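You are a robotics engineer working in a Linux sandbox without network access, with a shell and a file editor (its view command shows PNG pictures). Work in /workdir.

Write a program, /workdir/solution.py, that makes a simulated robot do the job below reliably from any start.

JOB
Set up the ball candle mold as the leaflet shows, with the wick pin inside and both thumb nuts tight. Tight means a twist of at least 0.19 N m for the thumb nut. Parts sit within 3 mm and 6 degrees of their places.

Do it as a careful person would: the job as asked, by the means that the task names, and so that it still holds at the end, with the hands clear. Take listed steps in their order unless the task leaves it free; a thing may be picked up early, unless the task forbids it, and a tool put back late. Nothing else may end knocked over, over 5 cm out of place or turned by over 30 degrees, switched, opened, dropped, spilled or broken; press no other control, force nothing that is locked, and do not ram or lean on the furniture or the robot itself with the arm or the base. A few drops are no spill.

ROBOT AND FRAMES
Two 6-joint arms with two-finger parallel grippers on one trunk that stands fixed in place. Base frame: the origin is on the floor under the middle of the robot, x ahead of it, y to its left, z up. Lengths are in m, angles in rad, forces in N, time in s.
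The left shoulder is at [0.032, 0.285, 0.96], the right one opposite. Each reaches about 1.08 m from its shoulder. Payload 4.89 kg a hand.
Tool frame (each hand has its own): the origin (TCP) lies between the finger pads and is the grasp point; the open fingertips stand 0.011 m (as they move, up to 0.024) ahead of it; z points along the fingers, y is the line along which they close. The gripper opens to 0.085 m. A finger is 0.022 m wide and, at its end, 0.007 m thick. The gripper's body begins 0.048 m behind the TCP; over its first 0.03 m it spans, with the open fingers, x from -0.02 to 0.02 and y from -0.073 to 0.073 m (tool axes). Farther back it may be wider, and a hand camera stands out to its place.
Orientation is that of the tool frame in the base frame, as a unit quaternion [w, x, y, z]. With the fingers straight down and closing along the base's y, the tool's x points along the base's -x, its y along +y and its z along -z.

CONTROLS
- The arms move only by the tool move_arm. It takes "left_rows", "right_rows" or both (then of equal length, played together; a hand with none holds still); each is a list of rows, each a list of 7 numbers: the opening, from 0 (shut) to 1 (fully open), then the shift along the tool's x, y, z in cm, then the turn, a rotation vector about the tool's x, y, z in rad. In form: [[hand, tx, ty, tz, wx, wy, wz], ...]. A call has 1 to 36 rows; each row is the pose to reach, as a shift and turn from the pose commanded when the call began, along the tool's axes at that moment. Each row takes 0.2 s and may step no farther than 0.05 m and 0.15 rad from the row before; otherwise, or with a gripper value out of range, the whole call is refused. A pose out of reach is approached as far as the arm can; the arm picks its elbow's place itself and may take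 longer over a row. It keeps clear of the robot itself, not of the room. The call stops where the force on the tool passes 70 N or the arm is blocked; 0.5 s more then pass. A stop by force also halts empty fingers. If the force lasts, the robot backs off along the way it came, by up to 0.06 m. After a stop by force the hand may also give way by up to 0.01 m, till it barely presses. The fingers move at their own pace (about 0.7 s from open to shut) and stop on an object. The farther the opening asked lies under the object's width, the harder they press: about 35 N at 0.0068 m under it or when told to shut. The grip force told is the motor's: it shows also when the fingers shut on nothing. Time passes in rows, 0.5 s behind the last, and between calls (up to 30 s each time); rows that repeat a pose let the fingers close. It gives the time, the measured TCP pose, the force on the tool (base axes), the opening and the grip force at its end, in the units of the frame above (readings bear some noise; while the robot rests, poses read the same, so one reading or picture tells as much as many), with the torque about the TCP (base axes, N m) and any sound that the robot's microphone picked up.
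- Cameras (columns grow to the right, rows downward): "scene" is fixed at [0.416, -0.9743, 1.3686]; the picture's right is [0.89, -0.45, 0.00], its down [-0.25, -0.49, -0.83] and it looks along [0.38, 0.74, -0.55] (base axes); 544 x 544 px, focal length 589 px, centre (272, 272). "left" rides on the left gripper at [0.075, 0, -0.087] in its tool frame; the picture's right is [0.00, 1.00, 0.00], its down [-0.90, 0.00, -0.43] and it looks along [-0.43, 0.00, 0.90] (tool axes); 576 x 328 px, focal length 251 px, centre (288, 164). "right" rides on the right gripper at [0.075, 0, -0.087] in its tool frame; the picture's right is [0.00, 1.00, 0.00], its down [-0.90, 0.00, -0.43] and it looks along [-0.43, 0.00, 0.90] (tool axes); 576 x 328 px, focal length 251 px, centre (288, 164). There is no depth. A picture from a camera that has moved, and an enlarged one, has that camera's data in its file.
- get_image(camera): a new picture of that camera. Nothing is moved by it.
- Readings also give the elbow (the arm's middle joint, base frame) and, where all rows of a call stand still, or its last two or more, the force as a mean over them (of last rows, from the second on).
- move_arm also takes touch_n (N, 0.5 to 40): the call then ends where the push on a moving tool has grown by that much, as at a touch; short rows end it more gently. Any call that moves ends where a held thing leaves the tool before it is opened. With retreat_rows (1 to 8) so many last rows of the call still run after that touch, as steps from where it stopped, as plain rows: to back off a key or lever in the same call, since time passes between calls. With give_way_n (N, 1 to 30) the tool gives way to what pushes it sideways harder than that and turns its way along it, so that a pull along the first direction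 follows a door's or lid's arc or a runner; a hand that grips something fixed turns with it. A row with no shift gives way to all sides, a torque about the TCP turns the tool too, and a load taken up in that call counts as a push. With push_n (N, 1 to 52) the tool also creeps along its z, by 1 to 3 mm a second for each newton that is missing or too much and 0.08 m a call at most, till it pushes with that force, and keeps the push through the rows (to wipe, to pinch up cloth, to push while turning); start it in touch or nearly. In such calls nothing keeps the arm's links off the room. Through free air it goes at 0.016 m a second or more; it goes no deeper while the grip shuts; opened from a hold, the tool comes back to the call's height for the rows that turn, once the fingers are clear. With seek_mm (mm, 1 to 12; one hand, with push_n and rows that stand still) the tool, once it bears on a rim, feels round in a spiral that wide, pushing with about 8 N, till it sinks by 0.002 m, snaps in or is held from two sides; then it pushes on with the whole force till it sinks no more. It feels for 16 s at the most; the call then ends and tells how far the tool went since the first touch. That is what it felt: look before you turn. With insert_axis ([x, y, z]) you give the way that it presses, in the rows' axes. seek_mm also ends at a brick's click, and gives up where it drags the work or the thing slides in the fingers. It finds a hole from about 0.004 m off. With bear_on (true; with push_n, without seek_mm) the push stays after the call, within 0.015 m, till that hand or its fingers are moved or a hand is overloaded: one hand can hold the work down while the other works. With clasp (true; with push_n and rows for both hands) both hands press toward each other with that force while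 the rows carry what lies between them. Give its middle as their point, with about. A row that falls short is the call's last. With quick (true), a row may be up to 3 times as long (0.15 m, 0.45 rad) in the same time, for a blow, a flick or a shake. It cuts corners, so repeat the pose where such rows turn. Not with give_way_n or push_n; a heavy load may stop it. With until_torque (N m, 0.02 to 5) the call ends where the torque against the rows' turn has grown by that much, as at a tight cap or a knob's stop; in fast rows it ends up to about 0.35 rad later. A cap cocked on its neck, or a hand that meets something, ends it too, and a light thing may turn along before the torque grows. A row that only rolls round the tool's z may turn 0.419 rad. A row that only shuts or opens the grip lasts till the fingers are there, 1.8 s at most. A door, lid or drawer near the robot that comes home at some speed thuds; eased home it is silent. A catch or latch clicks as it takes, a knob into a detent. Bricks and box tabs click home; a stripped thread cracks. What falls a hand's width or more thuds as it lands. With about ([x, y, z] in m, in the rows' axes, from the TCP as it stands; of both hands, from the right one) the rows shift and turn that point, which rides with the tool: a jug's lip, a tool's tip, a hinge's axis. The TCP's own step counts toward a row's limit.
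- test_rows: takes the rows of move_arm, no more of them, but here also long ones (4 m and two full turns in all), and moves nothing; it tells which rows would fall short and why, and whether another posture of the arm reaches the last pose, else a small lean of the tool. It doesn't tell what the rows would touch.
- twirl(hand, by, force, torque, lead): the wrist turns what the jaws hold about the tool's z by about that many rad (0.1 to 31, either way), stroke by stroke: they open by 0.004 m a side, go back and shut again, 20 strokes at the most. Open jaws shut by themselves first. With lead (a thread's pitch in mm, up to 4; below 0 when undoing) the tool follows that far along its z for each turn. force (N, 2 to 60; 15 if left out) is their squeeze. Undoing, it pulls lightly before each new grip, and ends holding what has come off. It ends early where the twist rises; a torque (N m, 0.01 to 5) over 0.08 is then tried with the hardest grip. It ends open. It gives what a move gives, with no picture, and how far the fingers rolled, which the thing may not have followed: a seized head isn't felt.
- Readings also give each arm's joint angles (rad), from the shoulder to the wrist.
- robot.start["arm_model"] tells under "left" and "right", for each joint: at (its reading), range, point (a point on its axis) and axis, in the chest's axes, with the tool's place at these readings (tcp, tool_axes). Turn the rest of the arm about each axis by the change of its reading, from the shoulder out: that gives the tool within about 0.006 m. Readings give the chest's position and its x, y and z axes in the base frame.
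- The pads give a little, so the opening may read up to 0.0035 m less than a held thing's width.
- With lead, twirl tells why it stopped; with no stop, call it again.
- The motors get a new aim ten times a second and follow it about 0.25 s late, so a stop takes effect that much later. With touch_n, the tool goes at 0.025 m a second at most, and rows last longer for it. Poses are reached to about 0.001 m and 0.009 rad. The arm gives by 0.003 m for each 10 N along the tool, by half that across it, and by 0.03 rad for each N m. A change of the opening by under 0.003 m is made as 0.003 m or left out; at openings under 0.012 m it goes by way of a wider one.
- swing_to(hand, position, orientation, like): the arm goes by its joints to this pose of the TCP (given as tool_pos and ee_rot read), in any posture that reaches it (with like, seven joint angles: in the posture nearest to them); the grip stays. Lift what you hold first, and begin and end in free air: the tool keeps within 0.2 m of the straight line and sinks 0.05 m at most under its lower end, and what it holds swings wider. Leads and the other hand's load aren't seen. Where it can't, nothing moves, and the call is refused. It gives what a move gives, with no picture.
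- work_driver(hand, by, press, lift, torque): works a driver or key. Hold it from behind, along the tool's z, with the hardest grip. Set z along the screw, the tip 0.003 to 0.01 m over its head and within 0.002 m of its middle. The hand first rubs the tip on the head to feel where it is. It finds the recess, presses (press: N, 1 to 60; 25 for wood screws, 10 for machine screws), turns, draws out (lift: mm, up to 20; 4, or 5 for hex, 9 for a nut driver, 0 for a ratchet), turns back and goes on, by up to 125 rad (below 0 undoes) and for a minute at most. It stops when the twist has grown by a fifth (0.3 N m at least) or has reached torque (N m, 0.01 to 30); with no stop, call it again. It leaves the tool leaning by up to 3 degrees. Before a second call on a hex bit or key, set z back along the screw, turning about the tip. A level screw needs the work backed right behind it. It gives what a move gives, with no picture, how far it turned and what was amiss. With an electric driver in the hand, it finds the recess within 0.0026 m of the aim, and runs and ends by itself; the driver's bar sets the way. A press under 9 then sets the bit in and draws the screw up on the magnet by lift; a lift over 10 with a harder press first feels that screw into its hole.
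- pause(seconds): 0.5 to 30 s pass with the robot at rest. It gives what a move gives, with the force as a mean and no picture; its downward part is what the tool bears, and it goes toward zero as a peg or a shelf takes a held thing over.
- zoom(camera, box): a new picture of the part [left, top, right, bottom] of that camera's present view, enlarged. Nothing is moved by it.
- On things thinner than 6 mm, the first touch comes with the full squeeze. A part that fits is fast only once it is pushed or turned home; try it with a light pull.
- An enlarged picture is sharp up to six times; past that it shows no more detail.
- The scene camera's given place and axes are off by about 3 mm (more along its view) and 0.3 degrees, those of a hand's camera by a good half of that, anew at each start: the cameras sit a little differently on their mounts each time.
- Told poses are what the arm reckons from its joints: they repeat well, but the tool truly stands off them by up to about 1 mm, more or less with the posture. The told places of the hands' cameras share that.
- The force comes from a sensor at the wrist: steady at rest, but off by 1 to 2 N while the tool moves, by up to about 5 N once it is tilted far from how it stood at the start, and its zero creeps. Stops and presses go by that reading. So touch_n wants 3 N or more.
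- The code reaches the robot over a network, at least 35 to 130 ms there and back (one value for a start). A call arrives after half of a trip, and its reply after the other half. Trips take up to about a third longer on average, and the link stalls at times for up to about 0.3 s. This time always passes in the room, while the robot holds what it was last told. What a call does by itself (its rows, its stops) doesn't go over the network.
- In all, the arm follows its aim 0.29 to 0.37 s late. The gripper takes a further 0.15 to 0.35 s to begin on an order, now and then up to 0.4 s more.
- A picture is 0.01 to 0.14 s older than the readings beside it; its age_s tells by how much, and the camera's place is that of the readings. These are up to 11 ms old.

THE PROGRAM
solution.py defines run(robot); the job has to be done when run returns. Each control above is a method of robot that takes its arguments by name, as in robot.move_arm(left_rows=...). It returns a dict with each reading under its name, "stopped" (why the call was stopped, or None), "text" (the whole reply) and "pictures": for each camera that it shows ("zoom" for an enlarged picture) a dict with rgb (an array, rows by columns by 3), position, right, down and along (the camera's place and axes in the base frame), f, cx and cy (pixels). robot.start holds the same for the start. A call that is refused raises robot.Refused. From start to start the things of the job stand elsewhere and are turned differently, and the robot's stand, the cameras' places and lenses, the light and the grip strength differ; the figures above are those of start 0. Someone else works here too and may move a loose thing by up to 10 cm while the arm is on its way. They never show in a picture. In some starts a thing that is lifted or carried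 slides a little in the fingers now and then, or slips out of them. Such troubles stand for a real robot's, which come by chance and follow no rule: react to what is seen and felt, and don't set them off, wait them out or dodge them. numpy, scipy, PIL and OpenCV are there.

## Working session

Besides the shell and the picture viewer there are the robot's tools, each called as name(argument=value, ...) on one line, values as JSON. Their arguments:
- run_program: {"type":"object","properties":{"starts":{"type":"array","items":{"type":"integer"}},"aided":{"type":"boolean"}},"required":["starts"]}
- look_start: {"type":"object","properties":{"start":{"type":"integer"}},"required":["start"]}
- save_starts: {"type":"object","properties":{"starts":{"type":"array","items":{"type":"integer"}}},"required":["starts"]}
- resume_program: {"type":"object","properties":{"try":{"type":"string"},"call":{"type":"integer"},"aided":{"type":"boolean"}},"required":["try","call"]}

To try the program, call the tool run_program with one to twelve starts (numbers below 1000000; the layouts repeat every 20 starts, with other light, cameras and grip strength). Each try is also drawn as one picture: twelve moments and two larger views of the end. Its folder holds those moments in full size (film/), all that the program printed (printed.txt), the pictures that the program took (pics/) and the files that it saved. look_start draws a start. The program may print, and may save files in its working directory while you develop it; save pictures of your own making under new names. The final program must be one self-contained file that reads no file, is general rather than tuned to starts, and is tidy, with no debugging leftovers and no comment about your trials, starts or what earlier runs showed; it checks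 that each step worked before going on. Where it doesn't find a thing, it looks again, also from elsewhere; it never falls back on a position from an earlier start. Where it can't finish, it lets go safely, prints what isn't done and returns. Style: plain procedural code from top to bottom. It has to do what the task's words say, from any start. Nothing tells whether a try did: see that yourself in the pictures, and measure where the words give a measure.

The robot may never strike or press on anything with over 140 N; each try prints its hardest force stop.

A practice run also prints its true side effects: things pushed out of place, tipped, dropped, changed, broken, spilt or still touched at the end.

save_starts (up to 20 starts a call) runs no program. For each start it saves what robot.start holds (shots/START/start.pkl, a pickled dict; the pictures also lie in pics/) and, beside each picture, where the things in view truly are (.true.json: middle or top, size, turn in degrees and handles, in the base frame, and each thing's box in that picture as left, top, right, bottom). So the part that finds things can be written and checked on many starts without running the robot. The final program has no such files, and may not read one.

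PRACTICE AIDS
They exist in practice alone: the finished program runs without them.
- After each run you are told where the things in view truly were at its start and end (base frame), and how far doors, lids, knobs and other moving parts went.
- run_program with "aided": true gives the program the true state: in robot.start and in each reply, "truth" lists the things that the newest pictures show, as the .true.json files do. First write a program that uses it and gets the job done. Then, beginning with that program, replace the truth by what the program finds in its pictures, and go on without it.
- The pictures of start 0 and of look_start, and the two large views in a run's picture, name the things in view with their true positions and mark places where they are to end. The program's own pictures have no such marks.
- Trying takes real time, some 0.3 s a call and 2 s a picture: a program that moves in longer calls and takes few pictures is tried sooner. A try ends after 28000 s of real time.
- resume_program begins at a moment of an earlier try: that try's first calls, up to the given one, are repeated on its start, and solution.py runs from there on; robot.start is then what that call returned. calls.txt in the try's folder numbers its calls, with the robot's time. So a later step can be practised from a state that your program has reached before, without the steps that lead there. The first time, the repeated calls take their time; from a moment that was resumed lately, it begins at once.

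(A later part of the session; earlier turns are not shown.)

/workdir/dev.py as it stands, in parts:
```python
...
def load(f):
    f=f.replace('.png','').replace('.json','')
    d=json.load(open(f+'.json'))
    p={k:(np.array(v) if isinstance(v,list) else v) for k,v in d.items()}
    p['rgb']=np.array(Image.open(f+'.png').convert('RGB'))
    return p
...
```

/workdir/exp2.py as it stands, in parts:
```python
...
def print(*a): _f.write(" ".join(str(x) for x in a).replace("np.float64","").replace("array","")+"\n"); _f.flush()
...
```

```bash
cd /workdir && ls && cat base.py && cat exp2.py && cat dev.py mont.py
```

```text
base.py
dev.py
exp1.py
exp2.py
mont.py
pics
reach.py
runs
shots
show.py
solution.py
start0
import numpy as np
import cv2
from scipy.spatial.transform import Rotation as Rot

DOWN = np.diag([-1.0, 1.0, -1.0])
S = {}

def note(r):
    for h in ("left", "right"):
        q = r.get(h + "_ee_rot")
        if q is not None:
            S[h] = (np.array(r[h + "_tool_pos"], float), Rot.from_quat([q[1], q[2], q[3], q[0]]).as_matrix())
    S["last"] = r
    return r

def orient(yaw=0.0, pitch=0.0):
    return Rot.from_euler("z", yaw).as_matrix() @ Rot.from_euler("y", -pitch).as_matrix() @ DOWN

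def go(robot, h, p, R=None, g=1.0, step=0.04, **kw):
    p0, R0 = S[h]
    R = R0 if R is None else R
    d = R0.T @ (np.array(p) - p0)
    w = Rot.from_matrix(R0.T @ R).as_rotvec()
    n = max(1, int(np.ceil(max(np.linalg.norm(d) / step, np.linalg.norm(w) / 0.13))))
    rows = [[g, *(100 * d * k / n), *(w * k / n)] for k in range(1, n + 1)]
    return note(robot.move_arm(**{h + "_rows": [[float(v) for v in r] for r in rows]}, **kw))

def project(pic, p):
    d = np.asarray(p, float) - pic["position"]
    z = d @ pic["along"]
    return np.stack([pic["cx"] + pic["f"] * (d @ pic["right"]) / z, pic["cy"] + pic["f"] * (d @ pic["down"]) / z], -1)

def campose(h):
    p, R = S[h]
    return dict(position=p + R @ [0.075, 0, -0.087], right=R @ [0, 1, 0], down=R @ [-0.902, 0, -0.431], along=R @ [-0.431, 0, 0.902], f=S["f" + h], cx=288, cy=164)

def zoom_at(robot, h, p, k):
    u, v = project(campose(h), p)
    w, hh = 288 / k, 164 / k
    u = min(max(u, w), 576 - w); v = min(max(v, hh), 328 - hh)
    return robot.zoom(camera=h, box=[float(u - w), float(v - hh), float(u + w), float(v + hh)])["pictures"]["zoom"]

def show(tag, h):
    r = S["last"]; p, R = S[h]
    print(tag, "t", r["t"], "p", np.round(p, 4), "F", r[h + "_contact_force"], "M", r[h + "_moment"], "w", r[h + "_opening"], "gf", r[h + "_gripper_force"], "stop", r["stopped"], "q", r[h+"_joint angles"])

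def hold(robot, h, g, n=1):
    return note(robot.move_arm(**{h + "_rows": [[g, 0, 0, 0, 0, 0, 0]] * n}))

def tip(w):
    return 0.024 - (0.05685 - np.sqrt(0.05715 ** 2 - (w / 2 - 0.0058) ** 2))

def rel(robot, h, d, g, step=0.04, **kw):
    d = S[h][1].T @ np.array(d, float)
    n = max(1, int(np.ceil(np.linalg.norm(d) / step)))
    return note(robot.move_arm(**{h + "_rows": [[float(g), *map(float, 100 * d * k / n), 0, 0, 0] for k in range(1, n + 1)]}, **kw))

RNG = np.random.default_rng(1)
def settle(robot, h, p, R, g, tol=0.0004):
    go(robot, h, p, R, g)
    for k in range(12):
        e = p - S[h][0]
        w = Rot.from_matrix(R @ S[h][1].T).as_rotvec()
        if np.linalg.norm(e[:2]) < tol + 0.00003 * k and abs(e[2]) < 0.001 and np.linalg.norm(w) < 0.009:
            break
        Rk = Rot.from_rotvec(0.5 * w + np.append(RNG.uniform(-0.003, 0.003, 2), 0)).as_matrix() @ S[h][1]
        go(robot, h, S[h][0] + 0.7 * e, Rk, g)
    print("settled", k, np.round(e * 1000, 1), np.round(w * 1000))

def truth(robot, name, cam="scene"):
    r = robot.get_image(camera=cam)
    for t in r["truth"]:
        if t["name"] in name: print("  T", t["name"], t["centre"], t["yaw"], t["tilt"], t["foot_top_z"])

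def snap(robot, h):
    return robot.get_image(camera=h)["pictures"][h]
import numpy as np
import cv2
from scipy.spatial.transform import Rotation as Rot

DOWN = np.diag([-1.0, 1.0, -1.0])
S = {}

def note(r):
    for h in ("left", "right"):
        q = r.get(h + "_ee_rot")
        if q is not None:
            S[h] = (np.array(r[h + "_tool_pos"], float), Rot.from_quat([q[1], q[2], q[3], q[0]]).as_matrix())
    S["last"] = r
    return r

def orient(yaw=0.0, pitch=0.0):
    return Rot.from_euler("z", yaw).as_matrix() @ Rot.from_euler("y", -pitch).as_matrix() @ DOWN

def go(robot, h, p, R=None, g=1.0, step=0.04, **kw):
    p0, R0 = S[h]
    R = R0 if R is None else R
    d = R0.T @ (np.array(p) - p0)
    w = Rot.from_matrix(R0.T @ R).as_rotvec()
    n = max(1, int(np.ceil(max(np.linalg.norm(d) / step, np.linalg.norm(w) / 0.13))))
    rows = [[g, *(100 * d * k / n), *(w * k / n)] for k in range(1, n + 1)]
    return note(robot.move_arm(**{h + "_rows": [[float(v) for v in r] for r in rows]}, **kw))

def project(pic, p):
    d = np.asarray(p, float) - pic["position"]
    z = d @ pic["along"]
    return np.stack([pic["cx"] + pic["f"] * (d @ pic["right"]) / z, pic["cy"] + pic["f"] * (d @ pic["down"]) / z], -1)

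def campose(h):
    p, R = S[h]
    return dict(position=p + R @ [0.075, 0, -0.087], right=R @ [0, 1, 0], down=R @ [-0.902, 0, -0.431], along=R @ [-0.431, 0, 0.902], f=S["f" + h], cx=288, cy=164)

def zoom_at(robot, h, p, k):
    u, v = project(campose(h), p)
    w, hh = 288 / k, 164 / k
    u = min(max(u, w), 576 - w); v = min(max(v, hh), 328 - hh)
    return robot.zoom(camera=h, box=[float(u - w), float(v - hh), float(u + w), float(v + hh)])["pictures"]["zoom"]

def show(tag, h):
    r = S["last"]; p, R = S[h]
    print(tag, "t", r["t"], "p", np.round(p, 4), "F", r[h + "_contact_force"], "M", r[h + "_moment"], "w", r[h + "_opening"], "gf", r[h + "_gripper_force"], "stop", r["stopped"], "q", r[h+"_joint angles"])

def hold(robot, h, g, n=1):
    return note(robot.move_arm(**{h + "_rows": [[g, 0, 0, 0, 0, 0, 0]] * n}))

def tip(w):
    return 0.024 - (0.05685 - np.sqrt(0.05715 ** 2 - (w / 2 - 0.0058) ** 2))

def rel(robot, h, d, g, step=0.04, **kw):
    d = S[h][1].T @ np.array(d, float)
    n = max(1, int(np.ceil(np.linalg.norm(d) / step)))
    return note(robot.move_arm(**{h + "_rows": [[float(g), *map(float, 100 * d * k / n), 0, 0, 0] for k in range(1, n + 1)]}, **kw))

RNG = np.random.default_rng(1)
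def settle(robot, h, p, R, g, tol=0.0004):
    go(robot, h, p, R, g)
    for k in range(12):
        e = p - S[h][0]
        w = Rot.from_matrix(R @ S[h][1].T).as_rotvec()
        if np.linalg.norm(e[:2]) < tol + 0.00003 * k and abs(e[2]) < 0.001 and np.linalg.norm(w) < 0.009:
            break
        Rk = Rot.from_rotvec(0.5 * w + np.append(RNG.uniform(-0.003, 0.003, 2), 0)).as_matrix() @ S[h][1]
        go(robot, h, S[h][0] + 0.7 * e, Rk, g)
    print("settled", k, np.round(e * 1000, 1), np.round(w * 1000))

def truth(robot, name, cam="scene"):
    r = robot.get_image(camera=cam)
    for t in r["truth"]:
        if t["name"] in name: print("  T", t["name"], t["centre"], t["yaw"], t["tilt"], t["foot_top_z"])

def snap(robot, h):
    return robot.get_image(camera=h)["pictures"][h]

import pickle
_f=open("out.txt","w")
def print(*a): _f.write(" ".join(str(x) for x in a).replace("np.float64","").replace("array","")+"\n"); _f.flush()
TR={}
class Spy:
    def __init__(s,robot): s.r=robot; s.start=robot.start; s.n=0; s.log=[]; s.tag=""; s.see(robot.start,"start")
    def see(s,r,name):
        tr=r.get("truth") or []
        for nm in set(t["name"] for t in tr):
            L=[t for t in tr if t["name"]==nm]
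            if nm=="thumb nut" and len(L)<2 and nm in TR:
                o=max(TR[nm],key=lambda t:np.linalg.norm(np.subtract(t["centre"],L[0]["centre"])) if 1 else 0); L=L+[o]
            TR[nm]=L
        s.log.append(dict(n=s.n,name=name,tag=s.tag,truth=tr,r={k:v for k,v in r.items() if k not in("truth","text","arm_model","pictures")},pics=r.get("pictures") if name!="start" else None))
    def __getattr__(s,name):
        def f(**kw):
            r=getattr(s.r,name)(**kw); s.n+=1; s.see(r,name)
            for l in r["text"].split("\n"):
                if "sound" in l or "left the" in l or "leaves" in l or "slip" in l: print("   !!",s.n,l[:150])
            return r
        return f
def T(name,k=0):
    if k is None: t=min(TR[name],key=lambda t:np.linalg.norm(np.subtract(t["centre"],S["right"][0])))
    else: t=sorted(TR[name],key=lambda t:(t["centre"][2]>0.79,t["tilt"]>10,t["centre"][0]))[k]
    return np.array([*t["centre"][:2],t["foot_top_z"][0]]), np.radians(t["yaw"]), t["tilt"]
def show(tag,h):
    r=S["last"]; print(tag,r["t"],np.round(S[h][0],4),r[h+"_contact_force"],r[h+"_opening"],r[h+"_gripper_force"],(r["stopped"] or "")[:70])
def settle(robot, h, p, R, g, tol=0.0005):
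    go(robot, h, p, R, g)
    for k in range(6):
        e = p - S[h][0]
        w = Rot.from_matrix(R @ S[h][1].T).as_rotvec()
        if np.linalg.norm(e[:2]) < tol + 0.00005 * k and abs(e[2]) < 0.001 and np.linalg.norm(w) < 0.009:
            return
        Rk = Rot.from_rotvec(0.5 * w + np.append(RNG.uniform(-0.003, 0.003, 2), 0)).as_matrix() @ S[h][1]
        go(robot, h, S[h][0] + 0.7 * e, Rk, g)
    if np.linalg.norm(e)>0.002: print("unsettled",e)
def pic(robot,h,tag,p=None,k=1):
    robot.tag=tag
    if k==1: robot.get_image(camera=h)
    else: zoom_at(robot,h,p,k)
    robot.tag=""
def ax(a): return a%np.pi
def stand_view(robot,h,tag):
    c,a,_=T("mold stand")
    yaw=-0.35 if h=="left" else 0.35
    p=c+[-0.045*np.cos(yaw),-0.045*np.sin(yaw),0.165]
    go(robot,h,p,orient(yaw,0.1),1.0)
    pic(robot,h,tag,c+[0,0,0.03],1.7)
def do(robot,h,name,yawf,pitch,off,ztip,w,wo,lift,dz,target,pre,zoomk,hz):
    for attempt in range(3):
        for look in range(3):
            c,a,tilt=T(name)
            if tilt>10: print(name,"tipped",c,tilt); return False
            R=orient(yawf(a),pitch)
            p=c+R@np.zeros(3)+[off*np.cos(a),off*np.sin(a),ztip]-R[:,2]*tip(w)
            go(robot,h,np.array([*S[h][0][:2],max(S[h][0][2],0.9)]),None,wo/0.085)
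            go(robot,h,[*p[:2],0.9],R,wo/0.085)
            go(robot,h,p+[0,0,0.06],R,wo/0.085)
            pic(robot,h,"hover "+name,c+[0,0,hz],zoomk)
            if np.linalg.norm(T(name)[0]-c)<0.002: break
            print("MOVED",name,c,T(name))
        settle(robot,h,p+[0,0,0.03],R,wo/0.085)
        rel(robot,h,[0,0,-0.03],wo/0.085,step=0.005,touch_n=6)
        if np.linalg.norm(T(name)[0]-c)>0.002: print("MOVED late",name,c,T(name)); continue
        hold(robot,h,0); show("grip "+name,h)
        G=S[h]
        rel(robot,h,[0,0,lift],0,step=0.02); show(" lifted",h)
        p1,a1=target(a)
        Z=Rot.from_euler("z",a1-a).as_matrix()
        p=p1+Z@(G[0]-c); R=Z@G[1]
        go(robot,h,[*p[:2],G[0][2]+lift],R,0,step=0.02); show(" carried",h)
        pic(robot,h,"carry "+name)
        c2,a2,tl=T(name,None)
        Z2=S[h][1]@G[1].T
        print("   inhand err",np.round((c2-(S[h][0]+Z2@(c-G[0])))*1000,1),round(np.degrees((a2-a1+np.pi)%(2*np.pi)-np.pi)),tl)
        if S["last"][h+"_opening"]<w*0.5:
            print("LOST",name,TR[name]); pic(robot,h,"lost "+name); continue
        p1b,_=target(a)
        if np.linalg.norm(p1b-p1)>0.002: print("STAND MOVED",p1,p1b)
        p=p+p1b-p1
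        settle(robot,h,p+[0,0,pre],R,0)
        pic(robot,h,"pre "+name,p1+[0,0,pre+hz],zoomk*0.8 if zoomk>2 else 1)
        c2,a2,tl=T(name,None)
        e=c2-(p1b+[0,0,pre])
        print("   pre err",np.round(e*1000,1),round(np.degrees((a2-a1+np.pi)%(2*np.pi)-np.pi)),tl)
        if 0.0012<np.linalg.norm(e[:2])<0.02: settle(robot,h,S[h][0]-[*e[:2],0],R,0)
        rel(robot,h,[0,0,-pre-dz],0,step=0.0015,touch_n=4); show(" placed %.1f"%((S[h][0]-p)[2]*1000),h)
        if name=="thumb nut":
            note(robot.move_arm(right_rows=[[0,0,0,0,0,0,0.2*k] for k in range(1,12)],push_n=4))
            rel(robot,h,[0,0,0.003],0,step=0.001,touch_n=5); note(robot.pause(seconds=0.5)); show(" pull",h)
        hold(robot,h,wo/0.085); rel(robot,h,[0,0,0.905-S[h][0][2]],wo/0.085)
        print("   final",T(name,None),T("mold stand"))
        return True
def run(robot):
    robot=Spy(robot)
    try: job(robot)
    finally: pickle.dump(robot.log,open("log.pkl","wb"))
def job(robot):
    note(robot.start)
    for h in ("left","right"): S["f"+h]=robot.start["pictures"][h]["f"]
    rad=np.radians
    PL,PR=[0.62,0.25,1.0],[0.62,-0.25,1.0]
    go(robot,"left",PL,orient()); go(robot,"right",[0.79,-0.13,0.94],orient())
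    pic(robot,"right","survey")
    h="right"
    stand_view(robot,h,"stand0")
    c,a,_=T("mold stand"); a=ax(a); u=np.array([np.cos(a),np.sin(a),0])
    post=c+0.055*u; radial=post[:2]-[0.06,-0.42]
    if np.linalg.norm(radial)>0.903:
        d=(np.linalg.norm(radial)-0.90)/0.87
        R=orient(0.4,0.35); p=post+[0,0,0.028]-R[:,2]*tip(0.016)
        go(robot,h,p+[0,0,0.07],R,0.45); go(robot,h,p,R,0.45,step=0.01,touch_n=8); hold(robot,h,0); show("post",h)
        rel(robot,h,[-d,0,0],0,step=0.004,touch_n=20); hold(robot,h,0.45); rel(robot,h,[0,0,0.08],0.45)
        print("pulled",d,c,np.degrees(a),T("mold stand")[0],np.degrees(ax(T("mold stand")[1])))
    go(robot,"right",PR,orient())
    h="left"
    go(robot,h,[0.79,0.13,0.94],orient()); pic(robot,h,"survey")
    stand_view(robot,h,"stand0")
    def mid(z,turn=True):
        def f(a):
            c,s,_=T("mold stand")
            return np.array([*c[:2],z]), (a+((s-a+np.pi/2)%np.pi-np.pi/2) if turn else a)
        return f
    if not do(robot,h,"lower mold half",lambda a:ax(a)-rad(135),0.26,0,0.023,0.078,0.085,0.07,0.003,mid(0.754),0.024,1.3,0.03): return
    go(robot,h,[0.78,0.2,0.95],orient(),1.0); go(robot,h,PL,orient())
    h="right"
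    go(robot,h,[0.78,-0.13,0.94],orient(),1.0); stand_view(robot,h,"stand1")
    if not do(robot,h,"wick pin",lambda a:0.15,0.26,0,0.055,0.003,0.025,0.065,0.003,mid(0.757,False),0.012,1.5,0.04): return
    stand_view(robot,h,"stand2")
    def gas(a):
        c,s,_=T("mold stand"); return np.array([*c[:2],0.788]),ax(s)
    if not do(robot,h,"red gasket",lambda a:a,0.1,-0.054,-0.0025,0.02,0.035,0.12,-0.003,gas,0.02,1.2,0.0): return
    go(robot,h,[0.76,-0.15,0.95],orient(),1.0); go(robot,h,PR,orient())
    h="left"
    go(robot,h,[0.78,0.13,0.94],orient(),1.0); stand_view(robot,h,"stand3")
    if not do(robot,h,"domed mold half",lambda a:-0.35+0.5*(ax(a)-ax(T("mold stand")[1])),0.26,0,0.032,0.024,0.04,0.135,0.003,mid(0.791),0.017,1.5,0.01): return
    go(robot,h,[0.78,0.2,0.95],orient(),1.0); go(robot,h,PL,orient())
    h="right"
    go(robot,h,[0.78,-0.13,0.94],orient(),1.0)
    for side in (-1,1):
        stand_view(robot,h,"stand4")
        def stud(a):
            c,s,_=T("mold stand"); s=ax(s); return np.array([c[0]+side*0.055*np.cos(s),c[1]+side*0.055*np.sin(s),0.802]),a
        if not do(robot,h,"thumb nut",lambda a:0.0,0.0,0,0.0155,0.025,0.04,0.125 if side>0 else 0.07,0.004,stud,0.005,3.5,0.015): return
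    stand_view(robot,h,"stand5")
    if not do(robot,h,"yellow pouring cup",lambda a:0.2,0.26,0,0.021,0.047,0.062,0.128,0.003,mid(0.825,False),0.014,2.5,0.025): return
    stand_view(robot,h,"stand6")
import json, numpy as np, cv2
from PIL import Image
def load(f):
    f=f.replace('.png','').replace('.json','')
    d=json.load(open(f+'.json'))
    p={k:(np.array(v) if isinstance(v,list) else v) for k,v in d.items()}
    p['rgb']=np.array(Image.open(f+'.png').convert('RGB'))
    return p
def ray(p,u,v):
    return p['along']+p['right']*(u-p['cx'])/p['f']+p['down']*(v-p['cy'])/p['f']
def on_z(p,u,v,z):
    d=ray(p,u,v); return p['position']+d*(z-p['position'][2])/d[2]
def on_x(p,u,v,x):
    d=ray(p,u,v); return p['position']+d*(x-p['position'][0])/d[0]
import sys,glob
from PIL import Image, ImageDraw
def mont(files,out,cols=3,rot=False,scale=1):
    ims=[Image.open(f).convert('RGB') for f in files]
    if rot: ims=[i.rotate(180) for i in ims]
    if scale!=1: ims=[i.resize((int(i.width*scale),int(i.height*scale)),Image.LANCZOS) for i in ims]
    w=max(i.width for i in ims);h=max(i.height for i in ims)
    W=Image.new('RGB',(w*cols,h*((len(ims)+cols-1)//cols)))
    for k,i in enumerate(ims):
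        W.paste(i,(w*(k%cols),h*(k//cols)))
        ImageDraw.Draw(W).text((w*(k%cols)+3,h*(k//cols)+3),files[k].split('/')[-1],fill=(0,255,0))
    W.save(out)
if __name__=='__main__':
    a=sys.argv[1:]
    rot='-r' in a
    if rot:a.remove('-r')
    mont(a[3:],a[0],int(a[1]),rot,float(a[2]))
```

View /workdir/start0/pics/000_scene.png

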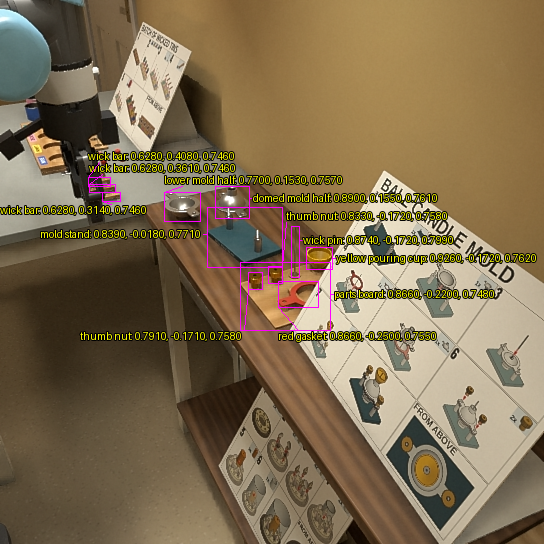

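```bash
cd /workdir && ls runs && cat > lg.py <<'EOF'
import pickle, glob, numpy as np
from PIL import Image, ImageDraw
def entries(run):
    L=pickle.load(open(f'/workdir/runs/{run}/log.pkl','rb'))
    out=[]
    for e in L:
        if e['pics']:
            for k,p in e['pics'].items():
                out.append((e,k,p))
    return out
def sheet(items,out,cols=3,scale=1.0,rot=True):
    ims=[]
    for rgb,lab in items:
        im=Image.fromarray(np.ascontiguousarray(rgb))
        if rot: im=im.rotate(180)
        if scale!=1: im=im.resize((int(im.width*scale),int(im.height*scale)),Image.LANCZOS)
        ImageDraw.Draw(im).text((3,3),lab,fill=(0,255,0)); ims.append(im)
    w=max(i.width for i in ims);h=max(i.height for i in ims)
    W=Image.new('RGB',(w*cols,h*((len(ims)+cols-1)//cols)))
    for k,i in enumerate(ims): W.paste(i,(w*(k%cols),h*(k//cols)))
    W.save(out)
RUNS=sorted([p.split('/')[-2] for p in glob.glob('/workdir/runs/*/log.pkl')])
EOF
python3 -c "
from lg import *
print(RUNS)
E=entries('010_start2')
for e,k,p in E: print(e['n'],e['tag'],k,round(p['f']),end=' | ')
print(E[0][0]['r'].keys(), E[0][2].keys())
print(E[0][0]['truth'][:3])
sheet([(p['rgb'],e['tag']) for e,k,p in E[:15]],'pics/a.png',3)
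sheet([(p['rgb'],e['tag']) for e,k,p in E[15:33]],'pics/b.png',3)
"
```

```text
002_start0
003_start0
004_start0
005_start0
006_start0
007_start0
008_start0
009_start1
009_start11
010_start10
010_start12
010_start13
010_start14
010_start2
010_start3
010_start4
010_start5
010_start6
010_start7
010_start8
010_start9
['009_start1', '009_start11', '010_start10', '010_start12', '010_start13', '010_start14', '010_start2', '010_start3', '010_start4', '010_start5', '010_start6', '010_start7', '010_start8', '010_start9']
3 survey right 251 | 5 stand0 zoom 427 | 14 survey left 251 | 16 stand0 zoom 427 | 20 hover lower mold half zoom 327 | 26 carry lower mold half left 251 | 31 pre lower mold half left 251 | 39 stand1 zoom 427 | 43 hover wick pin zoom 377 | 49 carry wick pin right 251 | 54 pre wick pin right 251 | 59 stand2 zoom 427 | 63 hover red gasket zoom 302 | 69 carry red gasket right 251 | 71 pre red gasket right 251 | 80 stand3 zoom 428 | 84 hover domed mold half zoom 377 | 90 carry domed mold half left 251 | 93 pre domed mold half left 251 | 101 stand4 zoom 427 | 105 hover thumb nut zoom 880 | 113 carry thumb nut right 251 | 118 pre thumb nut zoom 704 | 126 stand4 zoom 428 | 130 hover thumb nut zoom 879 | 136 hover thumb nut zoom 879 | 142 carry thumb nut right 251 | 144 pre thumb nut zoom 704 | 153 stand5 zoom 427 | 157 hover yellow pouring cup zoom 629 | 163 carry yellow pouring cup right 251 | 165 pre yellow pouring cup zoom 503 | 171 stand6 zoom 427 | dict_keys(['stopped', 'taken']) dict_keys(['position', 'right', 'down', 'along', 'f', 'cx', 'cy', 'age_s', 'rgb'])
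[{'name': 'mold stand', 'centre': [0.852, -0.015, 0.771], 'size': [0.15, 0.09, 0.062], 'yaw': -97.0, 'tilt': 0, 'foot_top_z': [0.74, 0.802]}, {'name': 'lower mold half', 'centre': [0.784, 0.157, 0.757], 'size': [0.13, 0.078, 0.034], 'yaw': -86.0, 'tilt': 0, 'foot_top_z': [0.74, 0.774]}, {'name': 'wick pin', 'centre': [0.885, -0.157, 0.799], 'size': [0.014, 0.014, 0.108], 'yaw': -90.0, 'tilt': 0, 'foot_top_z': [0.745, 0.853]}]
```

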